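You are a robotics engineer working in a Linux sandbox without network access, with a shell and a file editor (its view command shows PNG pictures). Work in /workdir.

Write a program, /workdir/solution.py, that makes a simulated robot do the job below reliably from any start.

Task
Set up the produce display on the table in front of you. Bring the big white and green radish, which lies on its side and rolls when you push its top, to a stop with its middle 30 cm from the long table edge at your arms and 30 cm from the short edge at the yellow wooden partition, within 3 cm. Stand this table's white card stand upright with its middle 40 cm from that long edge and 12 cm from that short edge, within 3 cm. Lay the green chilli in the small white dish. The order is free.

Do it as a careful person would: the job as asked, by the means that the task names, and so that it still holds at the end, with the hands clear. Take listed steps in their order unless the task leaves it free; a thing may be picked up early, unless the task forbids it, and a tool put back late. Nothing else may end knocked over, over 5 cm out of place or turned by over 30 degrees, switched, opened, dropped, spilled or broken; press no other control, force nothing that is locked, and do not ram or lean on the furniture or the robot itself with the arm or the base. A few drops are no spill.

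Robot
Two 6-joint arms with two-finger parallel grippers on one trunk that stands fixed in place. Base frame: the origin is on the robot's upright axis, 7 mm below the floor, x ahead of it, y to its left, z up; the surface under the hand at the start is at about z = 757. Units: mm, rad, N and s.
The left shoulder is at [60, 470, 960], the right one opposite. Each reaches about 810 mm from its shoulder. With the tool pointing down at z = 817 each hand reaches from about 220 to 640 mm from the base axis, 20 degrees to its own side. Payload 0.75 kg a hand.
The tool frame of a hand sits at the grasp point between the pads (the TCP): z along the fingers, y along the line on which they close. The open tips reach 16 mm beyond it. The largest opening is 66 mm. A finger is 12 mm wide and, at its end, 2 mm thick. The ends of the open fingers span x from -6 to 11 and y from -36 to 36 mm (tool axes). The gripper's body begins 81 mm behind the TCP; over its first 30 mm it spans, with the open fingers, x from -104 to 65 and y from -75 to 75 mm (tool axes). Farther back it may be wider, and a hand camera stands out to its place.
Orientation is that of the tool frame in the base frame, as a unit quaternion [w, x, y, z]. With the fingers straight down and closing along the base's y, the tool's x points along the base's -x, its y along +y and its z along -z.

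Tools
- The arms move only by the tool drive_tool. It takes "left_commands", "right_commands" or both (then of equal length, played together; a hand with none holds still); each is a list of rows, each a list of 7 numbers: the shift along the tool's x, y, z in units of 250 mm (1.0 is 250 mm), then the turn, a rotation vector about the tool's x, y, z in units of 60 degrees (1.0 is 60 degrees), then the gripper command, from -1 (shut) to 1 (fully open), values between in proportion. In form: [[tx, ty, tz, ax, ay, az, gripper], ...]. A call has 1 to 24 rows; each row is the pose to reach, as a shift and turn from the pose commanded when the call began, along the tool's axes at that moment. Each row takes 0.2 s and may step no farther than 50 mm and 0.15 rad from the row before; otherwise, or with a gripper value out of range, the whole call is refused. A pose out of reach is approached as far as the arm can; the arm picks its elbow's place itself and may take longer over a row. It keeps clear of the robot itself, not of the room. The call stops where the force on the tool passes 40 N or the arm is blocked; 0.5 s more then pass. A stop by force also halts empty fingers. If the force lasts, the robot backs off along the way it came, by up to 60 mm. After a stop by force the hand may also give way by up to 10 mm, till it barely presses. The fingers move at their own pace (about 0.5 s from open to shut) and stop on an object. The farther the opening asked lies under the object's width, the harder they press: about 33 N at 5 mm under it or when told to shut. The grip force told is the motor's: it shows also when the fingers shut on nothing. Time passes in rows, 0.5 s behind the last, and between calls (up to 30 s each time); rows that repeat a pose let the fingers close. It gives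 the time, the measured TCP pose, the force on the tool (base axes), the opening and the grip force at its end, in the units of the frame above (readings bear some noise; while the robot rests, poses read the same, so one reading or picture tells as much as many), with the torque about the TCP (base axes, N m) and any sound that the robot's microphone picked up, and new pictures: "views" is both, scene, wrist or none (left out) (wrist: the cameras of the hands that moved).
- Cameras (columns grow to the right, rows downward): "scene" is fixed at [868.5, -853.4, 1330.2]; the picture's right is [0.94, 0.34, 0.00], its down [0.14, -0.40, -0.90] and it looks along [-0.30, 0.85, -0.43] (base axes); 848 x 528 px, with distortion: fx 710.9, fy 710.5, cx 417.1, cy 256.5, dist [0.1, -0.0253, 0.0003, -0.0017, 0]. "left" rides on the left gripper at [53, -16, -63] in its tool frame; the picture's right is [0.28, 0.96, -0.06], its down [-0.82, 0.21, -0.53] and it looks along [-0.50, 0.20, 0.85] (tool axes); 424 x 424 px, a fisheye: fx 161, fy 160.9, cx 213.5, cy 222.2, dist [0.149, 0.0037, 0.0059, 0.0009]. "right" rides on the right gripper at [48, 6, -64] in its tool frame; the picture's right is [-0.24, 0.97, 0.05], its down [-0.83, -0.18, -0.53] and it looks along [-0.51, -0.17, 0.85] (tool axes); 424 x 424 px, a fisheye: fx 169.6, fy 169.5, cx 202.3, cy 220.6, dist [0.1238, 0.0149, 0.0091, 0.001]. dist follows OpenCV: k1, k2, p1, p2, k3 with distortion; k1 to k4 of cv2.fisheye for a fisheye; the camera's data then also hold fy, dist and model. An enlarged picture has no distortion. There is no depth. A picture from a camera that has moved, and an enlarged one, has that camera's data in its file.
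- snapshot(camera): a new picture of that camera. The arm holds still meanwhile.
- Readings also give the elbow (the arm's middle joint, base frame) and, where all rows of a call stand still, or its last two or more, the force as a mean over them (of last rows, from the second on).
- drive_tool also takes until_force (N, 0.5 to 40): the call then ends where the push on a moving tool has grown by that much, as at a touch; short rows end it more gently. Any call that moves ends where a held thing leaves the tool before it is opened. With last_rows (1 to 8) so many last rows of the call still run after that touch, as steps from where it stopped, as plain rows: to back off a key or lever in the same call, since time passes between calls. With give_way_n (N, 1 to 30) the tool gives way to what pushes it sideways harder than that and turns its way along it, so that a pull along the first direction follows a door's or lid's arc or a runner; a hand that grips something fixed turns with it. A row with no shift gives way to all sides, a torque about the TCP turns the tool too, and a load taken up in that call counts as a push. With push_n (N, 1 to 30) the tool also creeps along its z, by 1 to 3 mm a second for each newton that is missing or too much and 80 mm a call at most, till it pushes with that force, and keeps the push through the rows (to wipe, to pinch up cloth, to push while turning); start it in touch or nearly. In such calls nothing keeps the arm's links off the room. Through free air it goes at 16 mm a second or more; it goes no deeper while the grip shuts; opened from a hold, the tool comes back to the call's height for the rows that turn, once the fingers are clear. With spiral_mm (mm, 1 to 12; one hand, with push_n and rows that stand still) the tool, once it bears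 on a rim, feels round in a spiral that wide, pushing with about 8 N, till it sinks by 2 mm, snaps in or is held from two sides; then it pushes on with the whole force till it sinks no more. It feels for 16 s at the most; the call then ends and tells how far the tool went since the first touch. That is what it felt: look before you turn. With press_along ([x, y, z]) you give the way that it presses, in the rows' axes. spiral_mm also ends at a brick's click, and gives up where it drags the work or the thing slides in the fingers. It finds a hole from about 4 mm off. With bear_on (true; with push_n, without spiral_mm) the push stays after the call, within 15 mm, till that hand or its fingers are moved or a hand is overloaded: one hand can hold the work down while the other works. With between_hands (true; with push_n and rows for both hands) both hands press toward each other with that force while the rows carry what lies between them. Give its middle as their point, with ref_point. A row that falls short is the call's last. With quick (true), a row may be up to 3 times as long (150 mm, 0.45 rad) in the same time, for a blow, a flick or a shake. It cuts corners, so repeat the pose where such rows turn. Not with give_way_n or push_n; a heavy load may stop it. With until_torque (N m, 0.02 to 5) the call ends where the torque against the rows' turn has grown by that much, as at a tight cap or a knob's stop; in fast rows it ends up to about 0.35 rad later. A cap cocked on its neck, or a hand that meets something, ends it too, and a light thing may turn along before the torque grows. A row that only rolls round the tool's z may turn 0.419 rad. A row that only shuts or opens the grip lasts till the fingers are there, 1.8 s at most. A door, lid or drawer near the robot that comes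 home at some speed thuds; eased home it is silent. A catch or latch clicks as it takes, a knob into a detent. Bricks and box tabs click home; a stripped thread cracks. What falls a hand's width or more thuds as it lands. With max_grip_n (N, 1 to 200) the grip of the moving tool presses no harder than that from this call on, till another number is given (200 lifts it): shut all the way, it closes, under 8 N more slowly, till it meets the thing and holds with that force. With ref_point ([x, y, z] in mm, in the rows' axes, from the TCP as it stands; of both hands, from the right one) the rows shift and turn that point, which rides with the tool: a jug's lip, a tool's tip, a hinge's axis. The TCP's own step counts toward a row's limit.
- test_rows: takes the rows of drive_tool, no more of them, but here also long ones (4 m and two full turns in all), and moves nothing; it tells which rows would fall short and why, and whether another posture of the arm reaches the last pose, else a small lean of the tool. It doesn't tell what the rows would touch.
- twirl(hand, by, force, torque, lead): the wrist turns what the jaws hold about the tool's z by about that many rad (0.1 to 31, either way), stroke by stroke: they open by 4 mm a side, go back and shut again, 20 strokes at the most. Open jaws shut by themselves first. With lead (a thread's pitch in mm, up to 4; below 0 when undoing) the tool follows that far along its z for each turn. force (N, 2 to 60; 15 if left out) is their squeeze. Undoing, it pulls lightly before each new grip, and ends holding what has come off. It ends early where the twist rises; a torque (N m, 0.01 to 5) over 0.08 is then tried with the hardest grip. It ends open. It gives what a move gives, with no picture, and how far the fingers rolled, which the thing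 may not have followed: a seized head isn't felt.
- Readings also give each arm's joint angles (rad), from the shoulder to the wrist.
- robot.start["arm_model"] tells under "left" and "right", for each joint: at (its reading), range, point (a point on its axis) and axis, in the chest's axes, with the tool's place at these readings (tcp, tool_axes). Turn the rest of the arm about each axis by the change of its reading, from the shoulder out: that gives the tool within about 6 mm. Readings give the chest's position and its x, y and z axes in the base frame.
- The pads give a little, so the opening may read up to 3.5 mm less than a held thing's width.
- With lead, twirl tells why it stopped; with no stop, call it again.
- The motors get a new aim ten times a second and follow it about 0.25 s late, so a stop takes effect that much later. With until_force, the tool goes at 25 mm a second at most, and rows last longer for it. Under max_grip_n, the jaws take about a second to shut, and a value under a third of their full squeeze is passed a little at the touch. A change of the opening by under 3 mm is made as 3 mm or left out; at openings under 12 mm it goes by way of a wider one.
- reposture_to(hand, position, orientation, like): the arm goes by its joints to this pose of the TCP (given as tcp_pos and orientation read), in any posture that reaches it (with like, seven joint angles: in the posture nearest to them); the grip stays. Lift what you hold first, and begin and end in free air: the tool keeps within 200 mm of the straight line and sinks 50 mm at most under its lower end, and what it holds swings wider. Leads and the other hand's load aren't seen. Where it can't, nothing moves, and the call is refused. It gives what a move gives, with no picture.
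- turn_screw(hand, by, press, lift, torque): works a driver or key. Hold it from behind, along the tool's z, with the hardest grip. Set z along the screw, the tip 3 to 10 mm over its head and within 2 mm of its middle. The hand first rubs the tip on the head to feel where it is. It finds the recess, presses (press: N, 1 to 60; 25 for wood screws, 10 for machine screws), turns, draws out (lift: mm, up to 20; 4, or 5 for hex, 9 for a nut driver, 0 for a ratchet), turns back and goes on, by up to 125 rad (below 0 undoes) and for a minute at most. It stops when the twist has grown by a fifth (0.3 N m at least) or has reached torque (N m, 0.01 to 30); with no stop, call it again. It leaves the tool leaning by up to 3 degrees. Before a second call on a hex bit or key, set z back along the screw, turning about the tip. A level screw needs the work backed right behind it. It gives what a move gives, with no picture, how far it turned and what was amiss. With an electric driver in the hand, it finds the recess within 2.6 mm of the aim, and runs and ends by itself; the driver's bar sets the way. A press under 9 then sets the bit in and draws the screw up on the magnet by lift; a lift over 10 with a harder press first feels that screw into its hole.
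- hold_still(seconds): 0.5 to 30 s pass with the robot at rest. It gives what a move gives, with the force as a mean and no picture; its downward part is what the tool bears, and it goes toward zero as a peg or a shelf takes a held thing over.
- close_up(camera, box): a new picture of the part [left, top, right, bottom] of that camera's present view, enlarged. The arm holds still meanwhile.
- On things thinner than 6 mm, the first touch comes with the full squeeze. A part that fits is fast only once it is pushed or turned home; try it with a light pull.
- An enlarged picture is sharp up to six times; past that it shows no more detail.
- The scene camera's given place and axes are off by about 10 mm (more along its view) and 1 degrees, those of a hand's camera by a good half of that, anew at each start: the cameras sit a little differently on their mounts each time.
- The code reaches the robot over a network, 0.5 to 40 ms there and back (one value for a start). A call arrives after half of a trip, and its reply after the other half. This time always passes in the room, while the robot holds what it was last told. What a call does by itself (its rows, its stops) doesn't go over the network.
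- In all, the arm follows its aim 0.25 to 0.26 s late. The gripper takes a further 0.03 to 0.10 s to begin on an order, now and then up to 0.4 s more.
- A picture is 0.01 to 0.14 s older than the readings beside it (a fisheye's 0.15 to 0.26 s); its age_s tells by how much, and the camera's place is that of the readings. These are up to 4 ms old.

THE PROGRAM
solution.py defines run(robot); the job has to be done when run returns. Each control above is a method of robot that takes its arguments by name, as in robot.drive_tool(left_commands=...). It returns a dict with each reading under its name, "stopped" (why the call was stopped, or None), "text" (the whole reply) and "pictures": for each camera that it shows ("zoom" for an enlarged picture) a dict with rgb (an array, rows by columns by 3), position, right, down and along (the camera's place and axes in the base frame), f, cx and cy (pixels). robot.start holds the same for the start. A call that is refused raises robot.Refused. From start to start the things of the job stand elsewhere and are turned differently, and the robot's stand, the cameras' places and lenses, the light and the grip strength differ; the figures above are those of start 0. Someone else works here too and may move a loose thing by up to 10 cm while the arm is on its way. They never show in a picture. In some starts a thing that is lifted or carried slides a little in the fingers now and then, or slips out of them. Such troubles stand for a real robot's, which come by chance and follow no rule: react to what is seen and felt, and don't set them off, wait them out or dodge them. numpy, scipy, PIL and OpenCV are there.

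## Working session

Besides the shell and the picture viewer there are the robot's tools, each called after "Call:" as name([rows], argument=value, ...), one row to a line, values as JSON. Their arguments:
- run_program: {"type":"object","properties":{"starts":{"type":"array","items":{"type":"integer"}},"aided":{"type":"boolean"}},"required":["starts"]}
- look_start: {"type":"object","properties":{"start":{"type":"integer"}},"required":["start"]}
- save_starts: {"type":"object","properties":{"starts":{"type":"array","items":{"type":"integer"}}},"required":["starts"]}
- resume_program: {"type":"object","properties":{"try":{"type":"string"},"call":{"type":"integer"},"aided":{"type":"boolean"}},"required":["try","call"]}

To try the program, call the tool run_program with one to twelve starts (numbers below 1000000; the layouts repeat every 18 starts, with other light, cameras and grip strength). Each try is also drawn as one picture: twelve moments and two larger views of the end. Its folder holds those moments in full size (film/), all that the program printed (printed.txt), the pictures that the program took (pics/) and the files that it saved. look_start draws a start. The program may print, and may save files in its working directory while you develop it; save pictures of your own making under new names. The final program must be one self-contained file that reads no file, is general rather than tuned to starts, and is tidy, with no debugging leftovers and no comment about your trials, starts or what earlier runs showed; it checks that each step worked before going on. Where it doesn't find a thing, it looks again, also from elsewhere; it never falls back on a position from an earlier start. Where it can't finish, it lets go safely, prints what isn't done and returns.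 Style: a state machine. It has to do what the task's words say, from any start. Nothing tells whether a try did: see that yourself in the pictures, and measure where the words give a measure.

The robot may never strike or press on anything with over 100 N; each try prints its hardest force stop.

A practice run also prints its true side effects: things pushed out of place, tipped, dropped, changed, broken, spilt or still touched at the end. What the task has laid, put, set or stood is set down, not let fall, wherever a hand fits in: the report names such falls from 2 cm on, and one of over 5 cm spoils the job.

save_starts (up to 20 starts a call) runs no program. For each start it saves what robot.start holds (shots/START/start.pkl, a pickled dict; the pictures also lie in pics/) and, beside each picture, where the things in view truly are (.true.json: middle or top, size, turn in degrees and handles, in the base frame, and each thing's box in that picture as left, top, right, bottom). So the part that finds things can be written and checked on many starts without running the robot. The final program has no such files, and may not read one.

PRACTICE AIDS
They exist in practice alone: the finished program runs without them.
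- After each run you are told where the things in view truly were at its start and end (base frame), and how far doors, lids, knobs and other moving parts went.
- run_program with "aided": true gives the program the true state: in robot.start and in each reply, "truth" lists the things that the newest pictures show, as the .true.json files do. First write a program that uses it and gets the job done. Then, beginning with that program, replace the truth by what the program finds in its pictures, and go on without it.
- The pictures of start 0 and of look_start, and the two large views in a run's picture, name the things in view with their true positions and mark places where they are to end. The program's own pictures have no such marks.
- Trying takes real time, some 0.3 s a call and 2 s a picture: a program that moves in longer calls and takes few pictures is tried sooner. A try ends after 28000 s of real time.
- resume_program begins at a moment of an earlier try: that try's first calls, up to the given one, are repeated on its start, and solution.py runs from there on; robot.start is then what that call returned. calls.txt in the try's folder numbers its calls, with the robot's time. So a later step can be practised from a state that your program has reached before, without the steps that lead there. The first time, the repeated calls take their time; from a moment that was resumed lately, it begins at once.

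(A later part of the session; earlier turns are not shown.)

View /workdir/out/scene0.png

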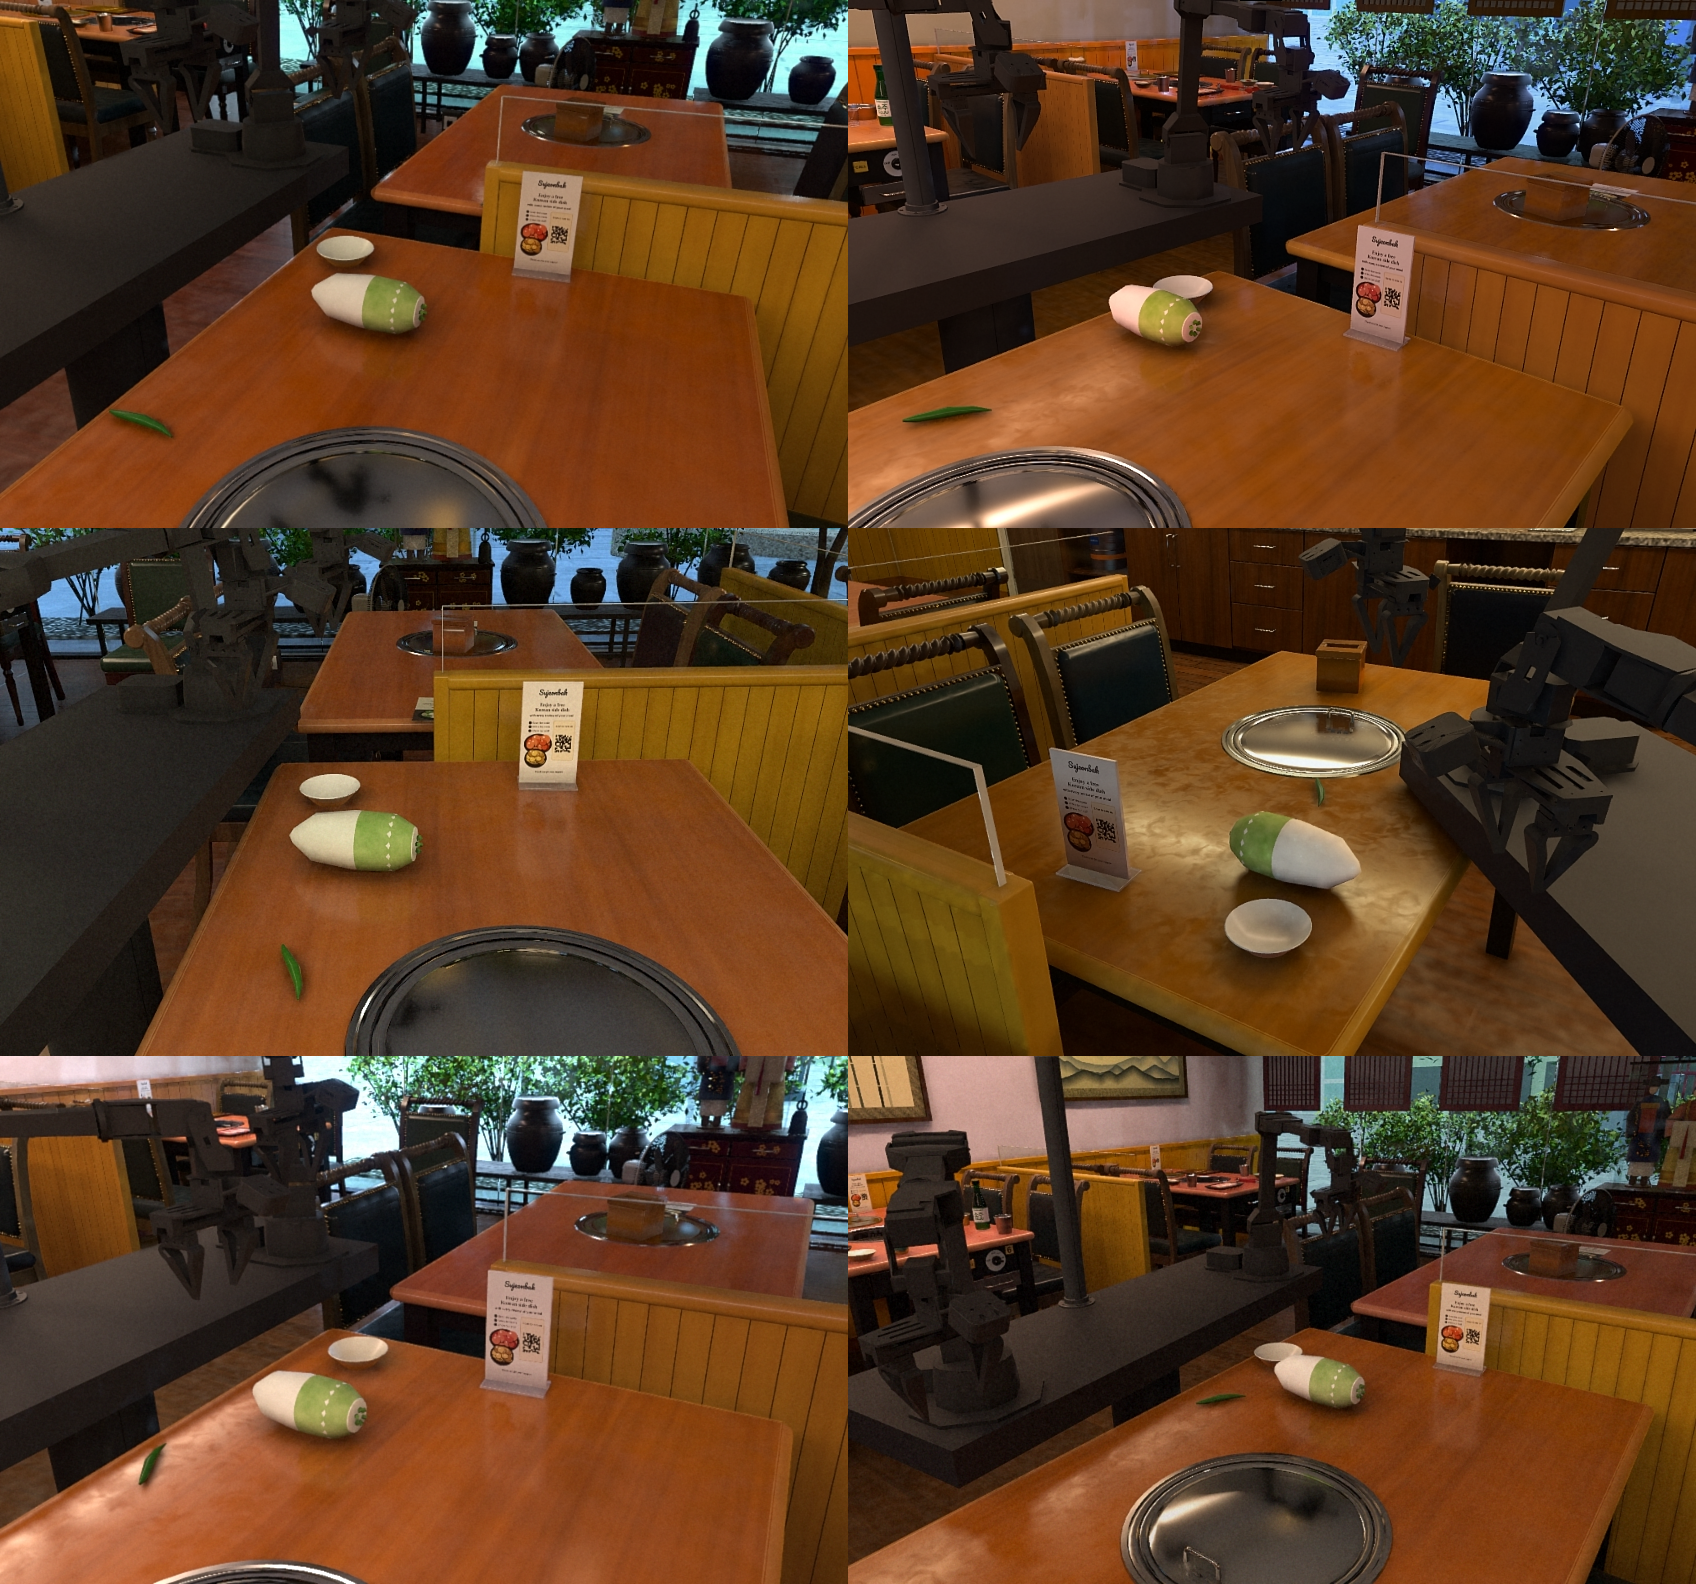

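View /workdir/out/scene1.png

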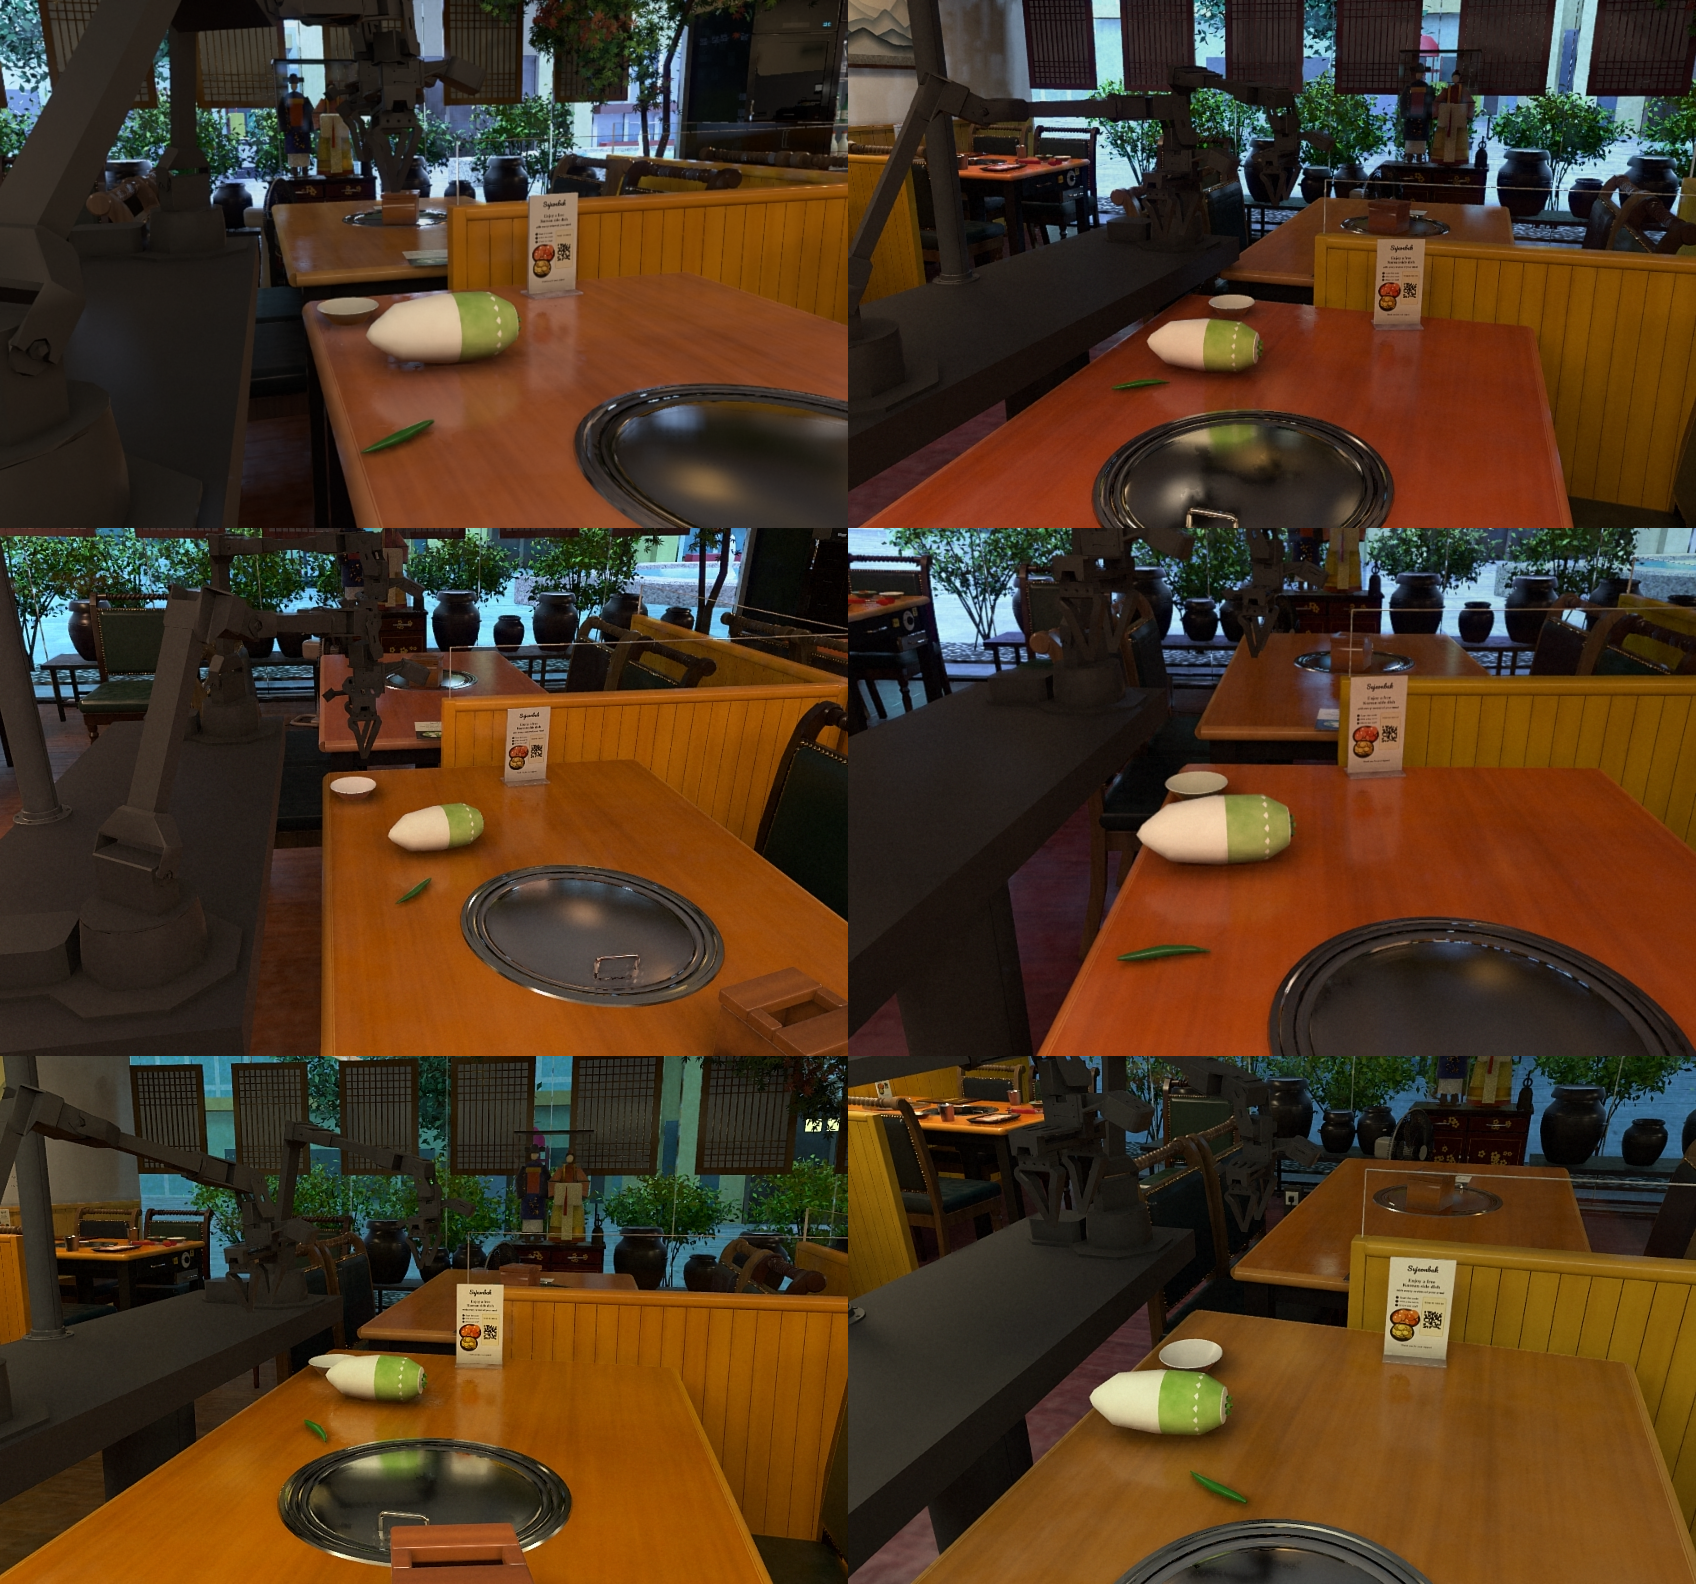

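View /workdir/out/scene2.png

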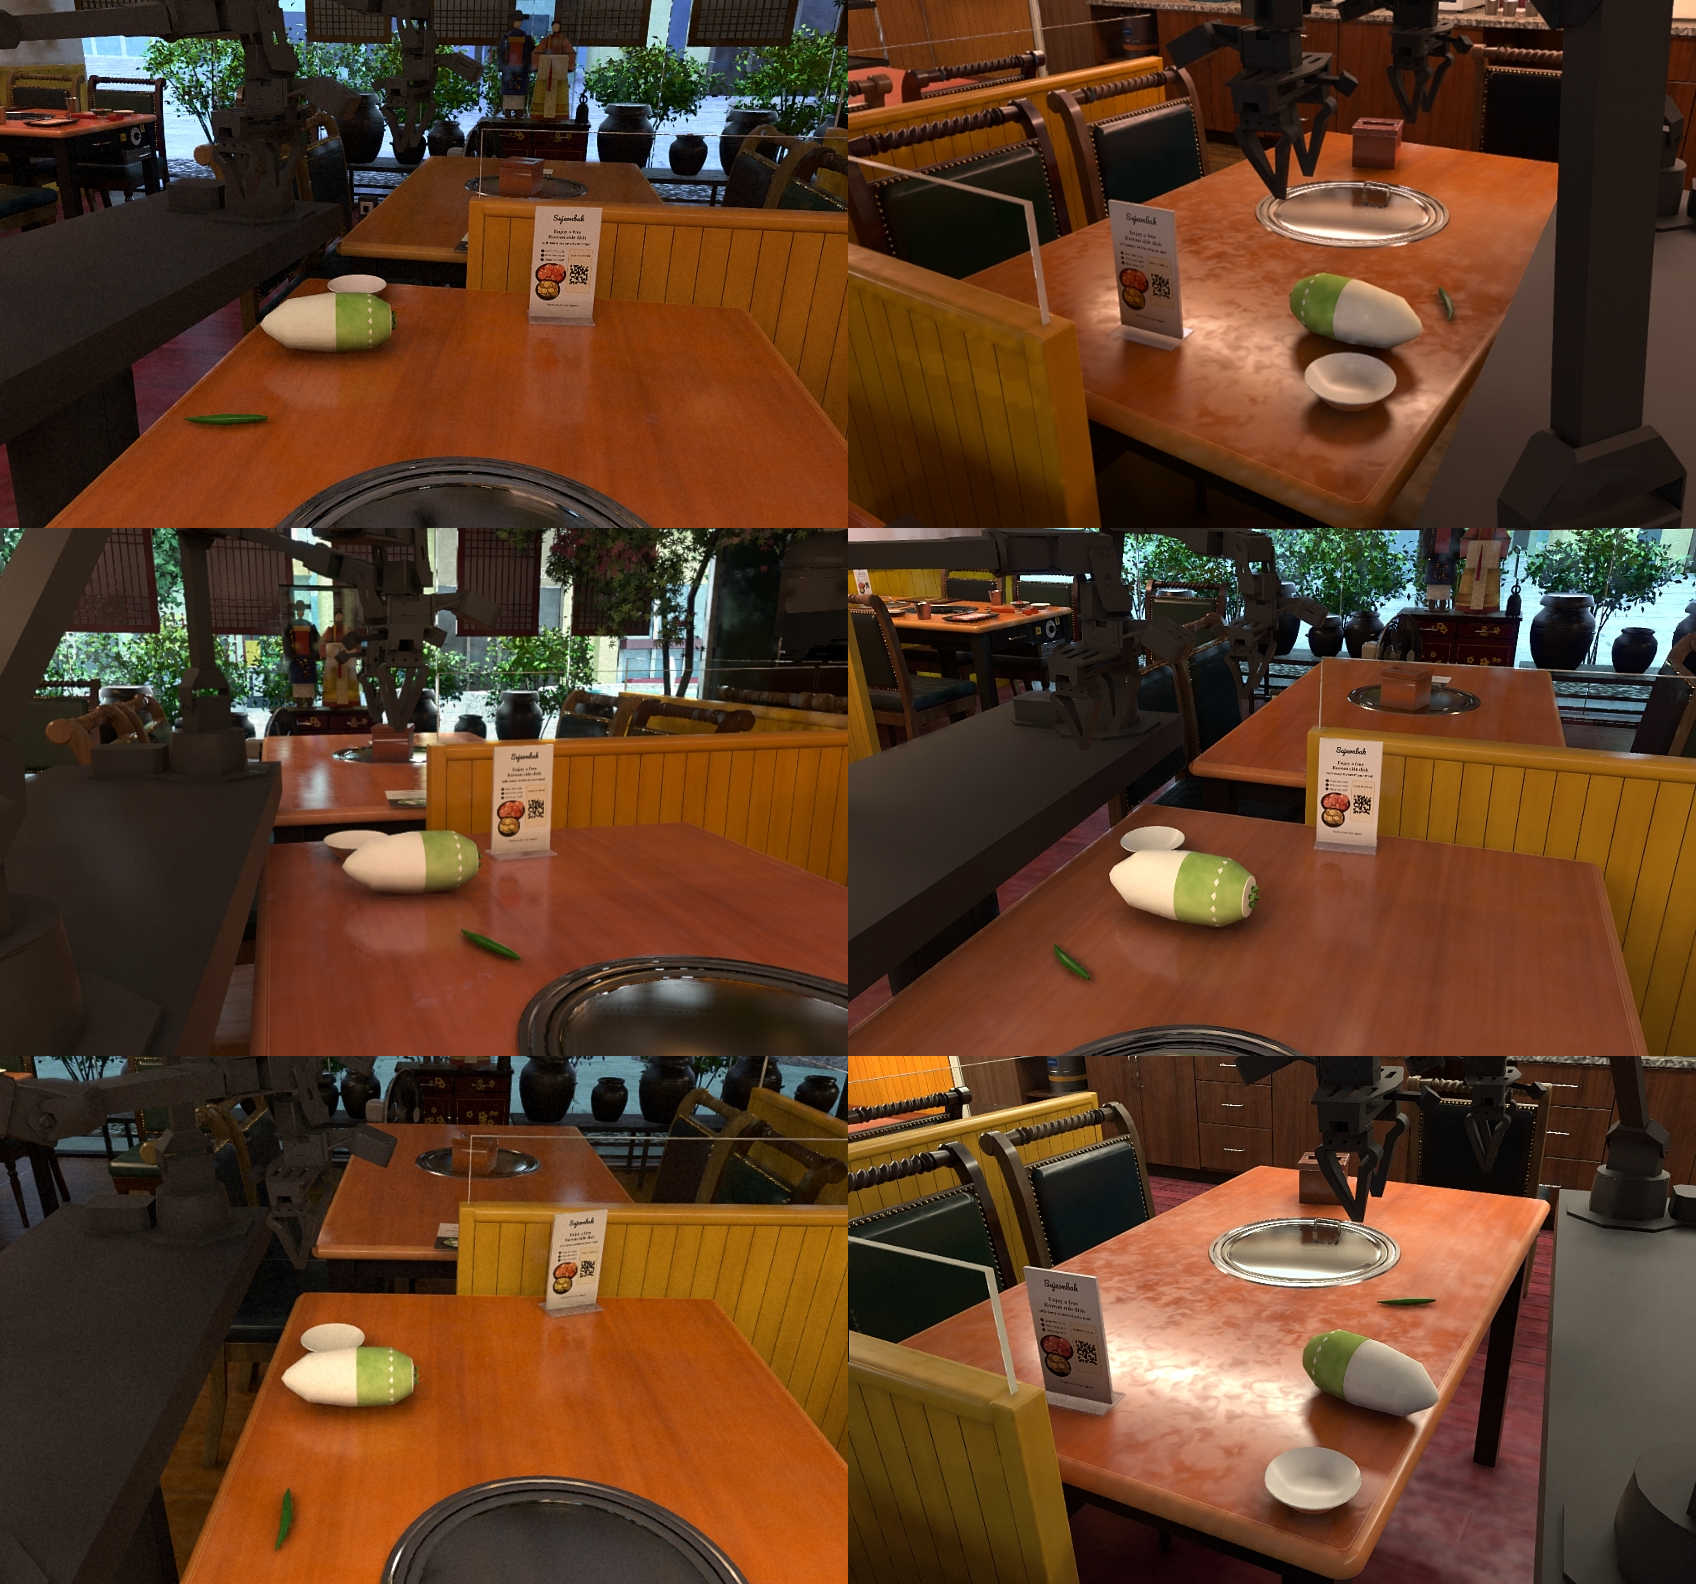

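View /workdir/out/left0.png

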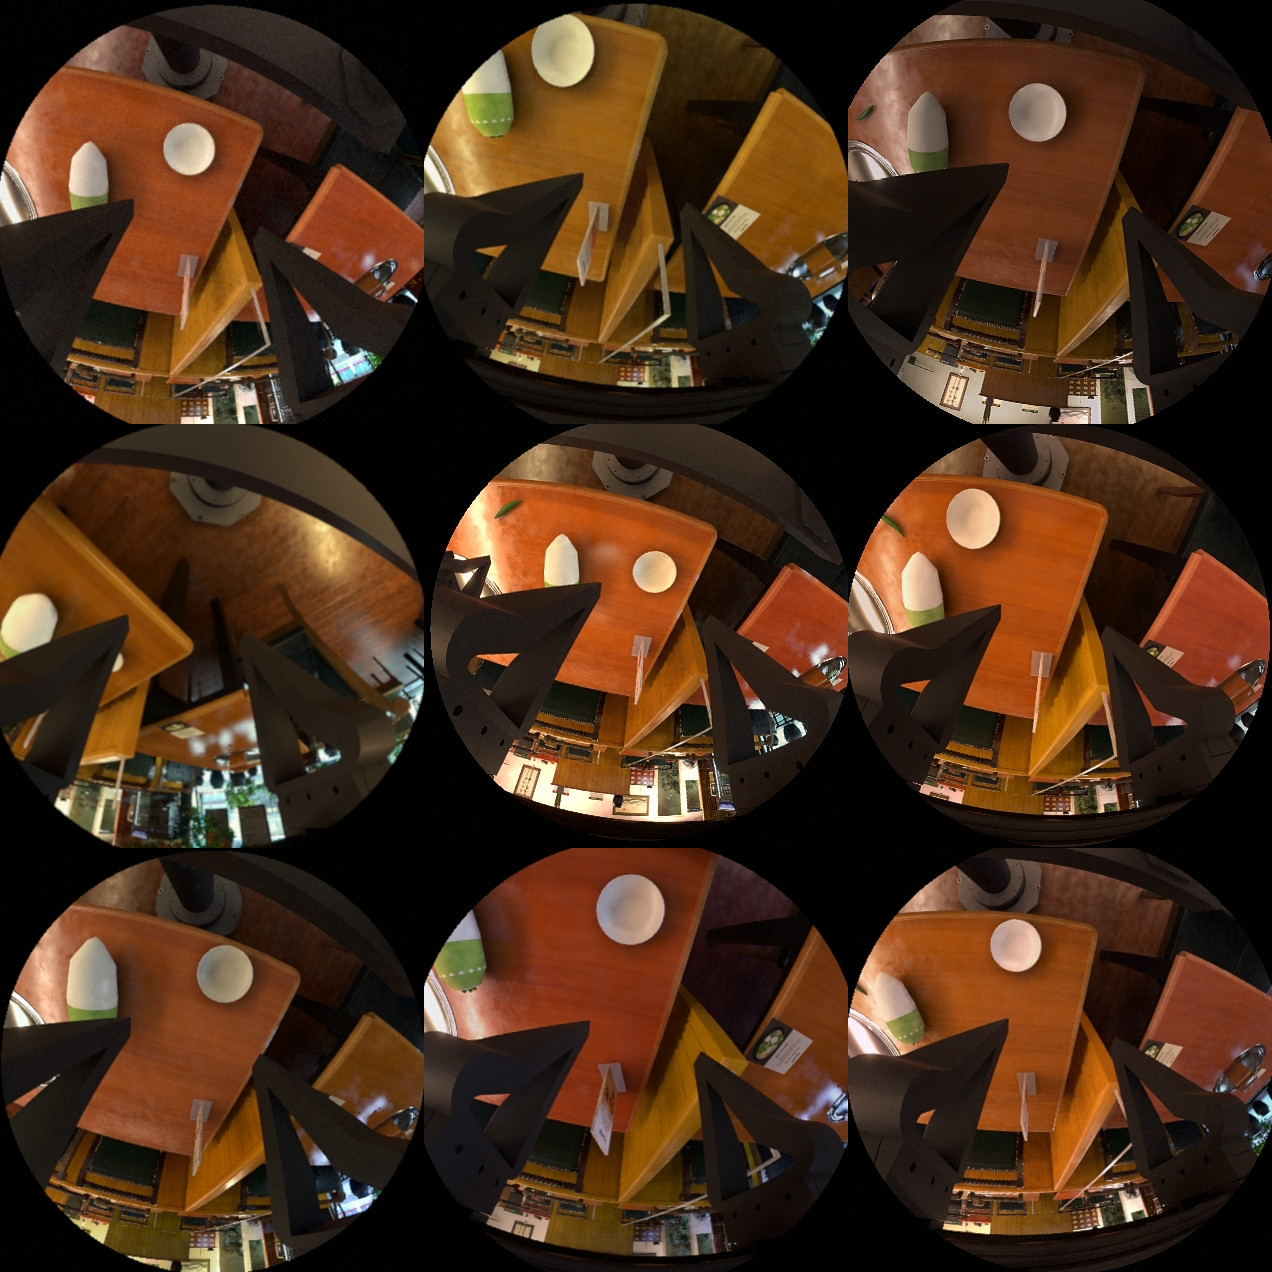

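```bash
cd /workdir; cat > dev/common.py <<'E'
import json,pickle,numpy as np,cv2,sys,glob,os
def load(s):
    d=pickle.load(open(f'/workdir/shots/{s}/start.pkl','rb'))
    T={}
    for c in ['scene','left','right']:
        for t in json.load(open(f'/workdir/shots/{s}/pics/000_{c}.true.json'))['things']: T[t['name']]=t
    return d,T
def Rz(a):
    c,s=np.cos(a),np.sin(a); return np.array([[c,-s,0],[s,c,0],[0,0,1.]])
def true_table(T):
    t=T['table two inner end']; a=np.radians((t['yaw'])%360-180)
    o=np.array(t['top'])+Rz(a)@np.array([-400,265,0.])
    return o,a
E
python3 - <<'E'
import sys; sys.path.insert(0,'dev')
from common import *
np.set_printoptions(precision=0,suppress=True,linewidth=200)
for s in range(18):
    d,T=load(s); o,a=true_table(T)
    f=lambda n:(Rz(-a)@(np.array(T[n]['centre'])-o))[:2]
    y=lambda n:round((T[n]['yaw']-np.degrees(a)+180)%360-180)
    dl=lambda n:np.array([np.hypot(T[n]['centre'][0]-60,T[n]['centre'][1]-k*470) for k in(1,-1)])
    print(s,o,round(np.degrees(a)),'rad',f('radish'),y('radish'),'card',f('card stand'),y('card stand'),dl('card stand'),'dish',f('side dish'),dl('side dish'),'chi',f('green chilli'),dl('green chilli'))
from scipy.spatial.transform import Rotation as R
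np.set_printoptions(precision=2)
for s in range(18):
    d,T=load(s)
    out=[]
    for h in('left','right'):
        q=d[h+'_orientation'];M=R.from_quat(q[1:]+q[:1]).as_matrix();p=d['pictures'][h]
        out+=[np.round(M.T@(p['position']-d[h+'_tcp_pos'])),M.T@p['along'],p['f']]
    print(s,*out)
E
```

```text
0 [253. 335. 757.] 0 rad [ 233. -335.] 0 card [448. -52.] 6 [668. 989.] dish [ 107. -142.] [408. 728.] chi [  81. -648.] [830. 316.]
1 [264. 355. 746.] 3 rad [ 143. -298.] 4 card [421. -56.] 6 [ 644. 1009.] dish [  76. -160.] [395. 728.] chi [ 121. -628.] [818. 411.]
2 [173. 404. 752.] 5 rad [ 192. -393.] -9 card [ 501. -118.] -3 [ 639. 1014.] dish [ 131. -175.] [346. 757.] chi [ 145. -628.] [748. 408.]
3 [457. -16. 758.] -42 rad [ 194. -269.] 0 card [ 432. -145.] 6 [1080.  624.] dish [ 155. -136.] [809. 489.] chi [ 280. -512.] [1086.  287.]
4 [232. 322. 756.] 1 rad [ 192. -321.] 0 card [410. -73.] 6 [622. 932.] dish [ 144. -111.] [408. 754.] chi [  69. -484.] [679. 397.]
5 [266. 331. 754.] -5 rad [ 258. -351.] 0 card [429. -43.] 6 [666. 957.] dish [  88. -242.] [474. 615.] chi [ 107. -464.] [669. 427.]
6 [244. 372. 748.] 2 rad [ 168. -381.] 0 card [454. -90.] 6 [ 664. 1000.] dish [  72. -148.] [357. 743.] chi [  62. -594.] [740. 366.]
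7 [144. 323. 753.] 4 rad [ 219. -417.] 6 card [520. -88.] 19 [640. 960.] dish [ 163. -108.] [352. 742.] chi [ 149. -518.] [706. 393.]
8 [264. 392. 753.] -1 rad [ 213. -448.] 14 card [ 469. -127.] 6 [703. 989.] dish [  73. -166.] [368. 747.] chi [ 156. -609.] [773. 429.]
9 [254. 368. 750.] 5 rad [ 124. -401.] 9 card [371. -48.] 10 [ 580. 1000.] dish [  64. -169.] [380. 728.] chi [  93. -626.] [794. 408.]
10 [213. 389. 745.] 2 rad [ 226. -367.] 0 card [378. -82.] 6 [555. 954.] dish [  93. -208.] [382. 701.] chi [ 184. -558.] [725. 471.]
11 [250. 361. 753.] -3 rad [ 136. -412.] 10 card [453. -94.] 6 [677. 957.] dish [ 105. -231.] [447. 658.] chi [ 261. -519.] [769. 519.]
12 [189. 367. 747.] 7 rad [ 150. -304.] 16 card [ 481. -122.] 6 [643. 993.] dish [137. -93.] [328. 810.] chi [  92. -519.] [670. 437.]
13 [229. 302. 756.] -6 rad [ 166. -284.] 0 card [ 410. -156.] 6 [669. 802.] dish [ 112. -165.] [432. 652.] chi [  95. -438.] [651. 393.]
14 [149. 318. 741.] 4 rad [ 206. -292.] 0 card [ 409. -149.] 6 [576. 839.] dish [ 155. -105.] [351. 738.] chi [ 250. -486.] [723. 492.]
15 [195. 319. 743.] -3 rad [ 247. -352.] 0 card [410. -69.] 6 [593. 883.] dish [ 127. -195.] [434. 639.] chi [ 167. -495.] [710. 397.]
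16 [249. 373. 746.] -2 rad [ 147. -379.] 4 card [512. -58.] 19 [ 720. 1038.] dish [ 105. -232.] [439. 671.] chi [  97. -625.] [772. 341.]
17 [328. 479. 757.] -7 rad [  93. -266.] -12 card [ 436. -113.] 6 [ 704. 1042.] dish [ 84. -72.] [351. 932.] chi [ 141. -571.] [667. 498.]
0 [ 54. -16. -63.] [-0.5   0.2   0.85] 161.0 [ 50.   7. -64.] [-0.51 -0.17  0.84] 169.6
1 [ 53. -10. -63.] [-0.65  0.13  0.75] 159.3 [ 56.  22. -68.] [-0.63 -0.12  0.77] 163.2
2 [ 46. -19. -61.] [-0.57  0.15  0.81] 175.9 [ 45.  16. -62.] [-0.55 -0.09  0.83] 176.9
3 [ 56.  -7. -63.] [-0.59  0.17  0.79] 163.7 [ 50.  20. -64.] [-0.53 -0.15  0.84] 167.1
4 [ 49. -11. -67.] [-0.6  0.1  0.8] 158.4 [ 58.   9. -67.] [-0.58 -0.12  0.81] 179.7
5 [ 50. -13. -65.] [-0.57  0.12  0.81] 165.0 [ 52.  18. -64.] [-0.53 -0.2   0.83] 163.3
6 [ 52. -11. -67.] [-0.54  0.2   0.82] 156.3 [ 52.  19. -64.] [-0.61 -0.14  0.78] 166.8
7 [ 49. -12. -68.] [-0.58  0.11  0.81] 170.8 [ 55.  17. -68.] [-0.58 -0.15  0.8 ] 174.6
8 [ 46. -11. -63.] [-0.59  0.2   0.78] 166.1 [ 50.   7. -64.] [-0.5  -0.2   0.84] 174.4
9 [ 51. -19. -62.] [-0.52  0.19  0.83] 158.8 [ 55.  10. -66.] [-0.62 -0.1   0.78] 167.0
10 [ 57. -14. -66.] [-0.6   0.17  0.78] 166.7 [ 49.  20. -67.] [-0.6  -0.11  0.79] 171.6
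11 [ 46.  -8. -63.] [-0.62  0.11  0.78] 167.4 [ 47.  18. -64.] [-0.58 -0.22  0.78] 164.6
12 [ 53. -20. -65.] [-0.53  0.14  0.83] 162.0 [ 52.  20. -62.] [-0.63 -0.18  0.76] 162.2
13 [ 47. -18. -62.] [-0.58  0.11  0.81] 172.7 [ 46.  15. -63.] [-0.53 -0.17  0.83] 158.4
14 [ 45. -17. -63.] [-0.62  0.14  0.78] 168.1 [ 51.  15. -64.] [-0.53 -0.1   0.84] 179.3
15 [ 56.  -9. -64.] [-0.55  0.2   0.81] 165.7 [ 51.  15. -67.] [-0.57 -0.22  0.79] 163.8
16 [ 55. -16. -65.] [-0.65  0.12  0.75] 167.6 [ 52.  19. -65.] [-0.61 -0.18  0.77] 162.8
17 [ 48. -19. -63.] [-0.56  0.21  0.8 ] 164.9 [ 51.  15. -62.] [-0.49 -0.19  0.85] 156.8
```

Call:
save_starts(starts=[18,19,20,21,22,23,24,25,26,27,28,29,30,31,32,33,34,35])

```text
shots/18: start.pkl, pics/000_scene.true.json, pics/000_right.true.json, pics/000_left.true.json
shots/19: start.pkl, pics/000_scene.true.json, pics/000_right.true.json, pics/000_left.true.json
shots/20: start.pkl, pics/000_scene.true.json, pics/000_right.true.json, pics/000_left.true.json
shots/21: start.pkl, pics/000_scene.true.json, pics/000_right.true.json, pics/000_left.true.json
shots/22: start.pkl, pics/000_scene.true.json, pics/000_right.true.json, pics/000_left.true.json
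shots/23: start.pkl, pics/000_scene.true.json, pics/000_right.true.json, pics/000_left.true.json
shots/24: start.pkl, pics/000_scene.true.json, pics/000_right.true.json, pics/000_left.true.json
shots/25: start.pkl, pics/000_scene.true.json, pics/000_right.true.json, pics/000_left.true.json
shots/26: start.pkl, pics/000_scene.true.json, pics/000_right.true.json, pics/000_left.true.json
shots/27: start.pkl, pics/000_scene.true.json, pics/000_right.true.json, pics/000_left.true.json
shots/28: start.pkl, pics/000_scene.true.json, pics/000_right.true.json, pics/000_left.true.json
shots/29: start.pkl, pics/000_scene.true.json, pics/000_right.true.json, pics/000_left.true.json
shots/30: start.pkl, pics/000_scene.true.json, pics/000_right.true.json, pics/000_left.true.json
shots/31: start.pkl, pics/000_scene.true.json, pics/000_right.true.json, pics/000_left.true.json
shots/32: start.pkl, pics/000_scene.true.json, pics/000_right.true.json, pics/000_left.true.json
shots/33: start.pkl, pics/000_scene.true.json, pics/000_right.true.json, pics/000_left.true.json
shots/34: start.pkl, pics/000_scene.true.json, pics/000_right.true.json, pics/000_left.true.json
shots/35: start.pkl, pics/000_scene.true.json, pics/000_right.true.json, pics/000_left.true.json
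```

```bash
cd /workdir; python3 - <<'E'
import sys; sys.path.insert(0,'dev')
from common import *
np.set_printoptions(precision=0,suppress=True,linewidth=200)
for s in [0,18,3,21,13,31,17,35]:
    d,T=load(s); o,a=true_table(T)
    f=lambda n:(Rz(-a)@(np.array(T[n]['centre'])-o))[:2]
    print(s,o,round(np.degrees(a)),'rad',f('radish'),T['radish']['size'],'card',f('card stand'),'dish',f('side dish'),'chi',f('green chilli'),d['pictures']['scene']['position'],d['left_tcp_pos'])
E
cat > solution.py <<'E'
import pickle
def run(robot):
    out=[]
    boxes={'scene':[[440,80,660,300],[290,220,450,350],[90,0,330,160]],'left':[[0,0,424,424],[100,150,320,370]]}
    for c,bs in boxes.items():
        for b in bs:
            try:
                r=robot.close_up(camera=c,box=b)
            except robot.Refused as e:
                print('refused',e); continue
            print(r['text'], list(r.keys()))
            p=r['pictures']['zoom']; print({k:(v if k!='rgb' else v.shape) for k,v in p.items()})
            out.append(r)
    r=robot.snapshot(camera='left'); print(r['text'],list(r.keys())); print(r.get('truth'))
    r=robot.drive_tool(left_commands=[[0,0,0,0,0,0,-1]]*3,views='wrist'); print(r['text'],list(r.keys()))
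    r=robot.test_rows(left_commands=[[-1.5,0,0,0,0,0,-1]]); print(r['text'],list(r.keys()))
    r=robot.hold_still(seconds=0.5); print(r['text'],list(r.keys()))
    print([k for k in dir(robot) if not k.startswith('_')])
    pickle.dump(out,open('zooms.pkl','wb'))
E
```

```text
0 [253. 335. 757.] 0 rad [ 233. -335.] [175.0, 80.0, 82.0] card [448. -52.] dish [ 107. -142.] chi [  81. -648.] [ 868. -853. 1330.] [359.3, 215.0, 1067.3]
18 [253. 335. 757.] 0 rad [ 233. -335.] [175.0, 80.0, 82.0] card [448. -52.] dish [ 107. -142.] chi [  81. -648.] [ 676.  161. 1898.] [320.2, 151.6, 1028.7]
3 [457. -16. 758.] -42 rad [ 194. -269.] [184.0, 84.0, 86.0] card [ 432. -145.] dish [ 155. -136.] chi [ 280. -512.] [ 594.  425. 1288.] [284.5, -54.1, 951.1]
21 [457. -16. 758.] -42 rad [ 194. -269.] [184.0, 84.0, 86.0] card [ 432. -145.] dish [ 155. -136.] chi [ 280. -512.] [ 773.  412. 1254.] [288.5, -21.9, 951.6]
13 [229. 302. 756.] -6 rad [ 166. -284.] [180.0, 82.0, 84.0] card [ 410. -156.] dish [ 112. -165.] chi [  95. -438.] [  82.  801. 1250.] [363.9, 205.4, 1047.7]
31 [229. 302. 756.] -6 rad [ 166. -284.] [180.0, 82.0, 84.0] card [ 410. -156.] dish [ 112. -165.] chi [  95. -438.] [ 326.  877. 1277.] [323.6, 144.0, 1011.4]
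17 [328. 479. 757.] -7 rad [  93. -266.] [185.0, 85.0, 87.0] card [ 436. -113.] dish [ 84. -72.] chi [ 141. -571.] [ 221.  970. 1268.] [374.2, 344.3, 1078.7]
35 [328. 480. 757.] -7 rad [  93. -267.] [185.0, 85.0, 87.0] card [ 436. -114.] dish [ 84. -73.] chi [ 141. -572.] [ 216. 1021. 1087.] [417.0, 428.1, 1006.2]
```

Call:
run_program(starts=[0], aided=true)

```text
start 0: the program ran to its end; ended at 3 s after 9 calls; force stops 0; side effects: none; picture: runs/004_start0/film.png
truly, at the start (base frame, mm): radish middle [486.0, 0.0, 797.0], turned 0.0 degrees; table two inner end top [653.0, 70.0, 757.0], turned -180.0 degrees; card stand middle [701.0, 283.0, 849.0], turned 6.0 degrees; green chilli middle [334.0, -313.0, 763.0], turned -4.0 degrees; side dish middle [360.0, 193.0, 770.0], turned 143.0 degrees
truly, at the end (base frame, mm): radish middle [486.0, 0.0, 797.0], turned 0.0 degrees; table two inner end top [653.0, 70.0, 757.0], turned -180.0 degrees; card stand middle [701.0, 283.0, 849.0], turned 6.0 degrees; green chilli middle [334.0, -313.0, 763.0], turned -4.0 degrees; side dish middle [360.0, 193.0, 770.0], turned 143.0 degrees
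left_joint angles: [0.705, 0.124, 0.0, 1.393, 0.0, 1.639, 0.703]
left_elbow: [133.0, 407.7, 1250.0]
right_tcp_pos: [273.0, -97.9, 1078.0]
right_orientation: [-0.003, -0.001, 1.0, -0.004]
right_ft_force: [2.7, 4.2, 3.0]
right_mean force: [2.97, 5.4, 3.71]
right_moment: [-0.08, -0.06, -0.02]
right_grip_width: 66.0
right_gripper_force: 0.0
right_joint angles: [1.051, 0.258, 0.0, 1.169, 0.003, 1.724, 1.049]
right_elbow: [127.1, -354.0, 1235.1]
left joints allow a turn about the tool's z of: [3.665, -2.269]
chest position: [-0.1, 0.0, 960.0]
chest axes: [[1.0, 0.0, 0.0], [0.0, 1.0, 0.0], [0.0, 0.0, 1.0]] ['stopped', 'text', 't', 'left_tcp_pos', 'left_orientation', 'left_ft_force', 'left_mean force', 'left_moment', 'left_grip_width', 'left_gripper_force', 'left_joint angles', 'left_elbow', 'right_tcp_pos', 'right_orientation', 'right_ft_force', 'right_mean force', 'right_moment', 'right_grip_width', 'right_gripper_force', 'right_joint angles', 'right_elbow', "left joints allow a turn about the tool's z of", 'chest position', 'chest axes', 'truth', 'pictures']
left hand would fall short: row 1 (row 1: the arm is stretched; short by 221.0 mm and 0.0 rad; no clear posture reaches the last pose from here) ['stopped', 'text', 'left hand would fall short', 'truth', 'pictures']
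t: 3.1
left_tcp_pos: [359.2, 215.1, 1067.3]
left_orientation: [-0.004, 0.0, 1.0, 0.004]
left_ft_force: [-1.6, 1.1, -1.2]
left_mean force: [-1.58, 0.67, -0.77]
left_moment: [0.07, 0.01, 0.01]
left_grip_width: 0.0
left_gripper_force: 25.8
left_joint angles: [0.705, 0.124, 0.0, 1.393, 0.0, 1.639, 0.703]
left_elbow: [133.0, 407.7, 1250.0]
right_tcp_pos: [273.0, -97.9, 1078.0]
right_orientation: [-0.003, -0.001, 1.0, -0.004]
right_ft_force: [2.6, 3.9, 3.4]
right_mean force: [2.64, 4.94, 3.13]
right_moment: [-0.06, -0.07, 0.02]
right_grip_width: 66.0
right_gripper_force: 0.0
right_joint angles: [1.051, 0.258, 0.0, 1.169, 0.003, 1.724, 1.049]
right_elbow: [127.1, -354.0, 1235.1]
chest position: [-0.1, 0.0, 960.0]
chest axes: [[1.0, 0.0, 0.0], [0.0, 1.0, 0.0], [0.0, 0.0, 1.0]] ['stopped', 'text', 't', 'left_tcp_pos', 'left_orientation', 'left_ft_force', 'left_mean force', 'left_moment', 'left_grip_width', 'left_gripper_force', 'left_joint angles', 'left_elbow', 'right_tcp_pos', 'right_orientation', 'right_ft_force', 'right_mean force', 'right_moment', 'right_grip_width', 'right_gripper_force', 'right_joint angles', 'right_elbow', 'chest position', 'chest axes', 'truth', 'pictures']
['Refused', 'start']
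```

```bash
cd /workdir; ls -R runs/004_start0 | head -60; cat runs/004_start0/calls.txt; head -c 3500 runs/004_start0/printed.txt; python3 - <<'E'
import sys; sys.path.insert(0,'dev')
from common import *
ims=[cv2.resize(cv2.imread(f'shots/{s}/pics/000_scene.png'),(424,264),interpolation=cv2.INTER_AREA) for s in range(18,36)]
cv2.imwrite('out/a.png',np.vstack([np.hstack(ims[i:i+3]) for i in range(0,18,3)]))
E
```

```text
runs/004_start0:
calls.txt
film
film.png
pics
printed.txt
solution.py
zooms.pkl

runs/004_start0/film:
00_0s.png
01_0s.png
02_0s.png
03_0s.png
04_0s.png
05_0s.png
06_3s.png
07_3s.png
08_3s.png
09_3s.png
10_3s.png
11_3s.png

runs/004_start0/pics:
000_left.json
000_left.png
000_right.json
000_right.png
000_scene.json
000_scene.png
001_zoom.json
001_zoom.png
002_zoom.json
002_zoom.png
003_zoom.json
003_zoom.png
004_zoom.json
004_zoom.png
005_zoom.json
005_zoom.png
006_left.json
006_left.png
007_left.json
007_left.png
1 0.1 s close_up
2 0.1 s close_up
3 0.2 s close_up
4 0.2 s close_up
5 0.2 s close_up
6 0.3 s snapshot
7 2.0 s drive_tool
8 2.1 s test_rows
9 3.1 s hold_still
2.40 times; it has an f, cx and cy of its own ['stopped', 'text', '2.40 times; it has an f, cx and cy of its own', 'truth', 'pictures']
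{'position': array([ 868.5, -853.4, 1330.2]), 'right': array([0.9422, 0.335 , 0.    ]), 'down': array([ 0.1439, -0.4049, -0.903 ]), 'along': array([-0.3025,  0.8508, -0.4297]), 'f': 1709.7, 'cx': 107.3, 'cy': 422.1, 'age_s': 0.023, 'rgb': (527, 848, 3)}
4.06 times; it has an f, cx and cy of its own ['stopped', 'text', '4.06 times; it has an f, cx and cy of its own', 'truth', 'pictures']
{'position': array([ 868.5, -853.4, 1330.2]), 'right': array([0.9422, 0.335 , 0.    ]), 'down': array([ 0.1439, -0.4049, -0.903 ]), 'along': array([-0.3025,  0.8508, -0.4297]), 'f': 2883.6, 'cx': 613.9, 'cy': 148.0, 'age_s': 0.04, 'rgb': (527, 848, 3)}
3.32 times; it has an f, cx and cy of its own ['stopped', 'text', '3.32 times; it has an f, cx and cy of its own', 'truth', 'pictures']
{'position': array([ 868.5, -853.4, 1330.2]), 'right': array([0.9422, 0.335 , 0.    ]), 'down': array([ 0.1439, -0.4049, -0.903 ]), 'along': array([-0.3025,  0.8508, -0.4297]), 'f': 2360.3, 'cx': 1096.9, 'cy': 840.5, 'age_s': 0.023, 'rgb': (527, 848, 3)}
0.61 times; it has an f, cx and cy of its own ['stopped', 'text', '0.61 times; it has an f, cx and cy of its own', 'truth', 'pictures']
{'position': array([ 306.1,  198.8, 1130.4]), 'right': array([-0.2758,  0.9586,  0.0702]), 'down': array([0.8274, 0.1996, 0.525 ]), 'along': array([ 0.4893,  0.2029, -0.8482]), 'f': 98.8, 'cx': 211.8, 'cy': 211.8, 'age_s': 0.219, 'rgb': (424, 424, 3)}
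1.45 times; it has an f, cx and cy of its own ['stopped', 'text', '1.45 times; it has an f, cx and cy of its own', 'truth', 'pictures']
{'position': array([ 306.1,  198.8, 1130.4]), 'right': array([-0.2759,  0.9586,  0.0702]), 'down': array([0.8274, 0.1996, 0.525 ]), 'along': array([ 0.4893,  0.2029, -0.8482]), 'f': 232.9, 'cx': 220.1, 'cy': 128.6, 'age_s': 0.226, 'rgb': (424, 424, 3)}
taken ['stopped', 'text', 'taken', 'truth', 'pictures']
[{'name': 'radish', 'centre': [486.0, 0.0, 797.0], 'size': [175.0, 80.0, 82.0], 'yaw': 0.0, 'tilt': 0, 'foot_top_z': [757.0, 838.0]}, {'name': 'table two inner end', 'top': [653.0, 70.0, 757.0], 'size': [680.0, 440.0], 'yaw': -180.0}, {'name': 'card stand', 'centre': [701.0, 283.0, 849.0], 'size': [100.0, 53.0, 184.0], 'yaw': 6.0, 'tilt': 0, 'foot_top_z': [757.0, 941.0]}, {'name': 'green chilli', 'centre': [334.0, -313.0, 763.0], 'size': [88.0, 14.0, 12.0], 'yaw': -4.0, 'tilt': 0, 'foot_top_z': [757.0, 769.0]}, {'name': 'side dish', 'centre': [360.0, 193.0, 770.0], 'size': [102.0, 97.0, 27.0], 'yaw': 143.0, 'tilt': 0, 'foot_top_z': [757.0, 784.0]}]
t: 2.0
left_tcp_pos: [359.2, 215.1, 1067.3]
left_orientation: [-0.004, 0.0, 1.0, 0.004]
left_ft_force: [-1.7, 0.2, -0.9]
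left_mean force: [-1.41, 1.03, -0.84]
left_moment: [0.08, -0.02, -0.01]
left_grip_width: 0.0
left_gripper_force: 25.8
left_joint angles: [0.705, 0.124, 0.0, 1.393, 0.0, 1.639, 0.703]
left_elbow: [133.0, 407.7, 1250.0]
right_tcp_pos: [273.0, -97.9, 1078.0]
right_orientation: [-0.003, -0.001, 1.0, -0.004]
right_ft_force: [2.7, 4.2, 3.0]
right_mean force: [2.97, 5.4, 3.71]
right_moment: [-0.08, -0.06, -0.02]
right_grip_width: 66.0
right_gripper_force: 0.0
right_joint angles: [1.051, 0.258, 0.0, 1.169, 0.003, 1.724, 1.049]
right_elbow: [127.1, -354.0, 1235.1]
left joints allow a turn about the tool's z of: [3.665, -2.269]
chest position: [-0.1, 0.0, 960.0]
chest axes: [[1.0, 0.0, 0.0], [0.0, 1.0, 0.0], [0.0, 0.0, 
```

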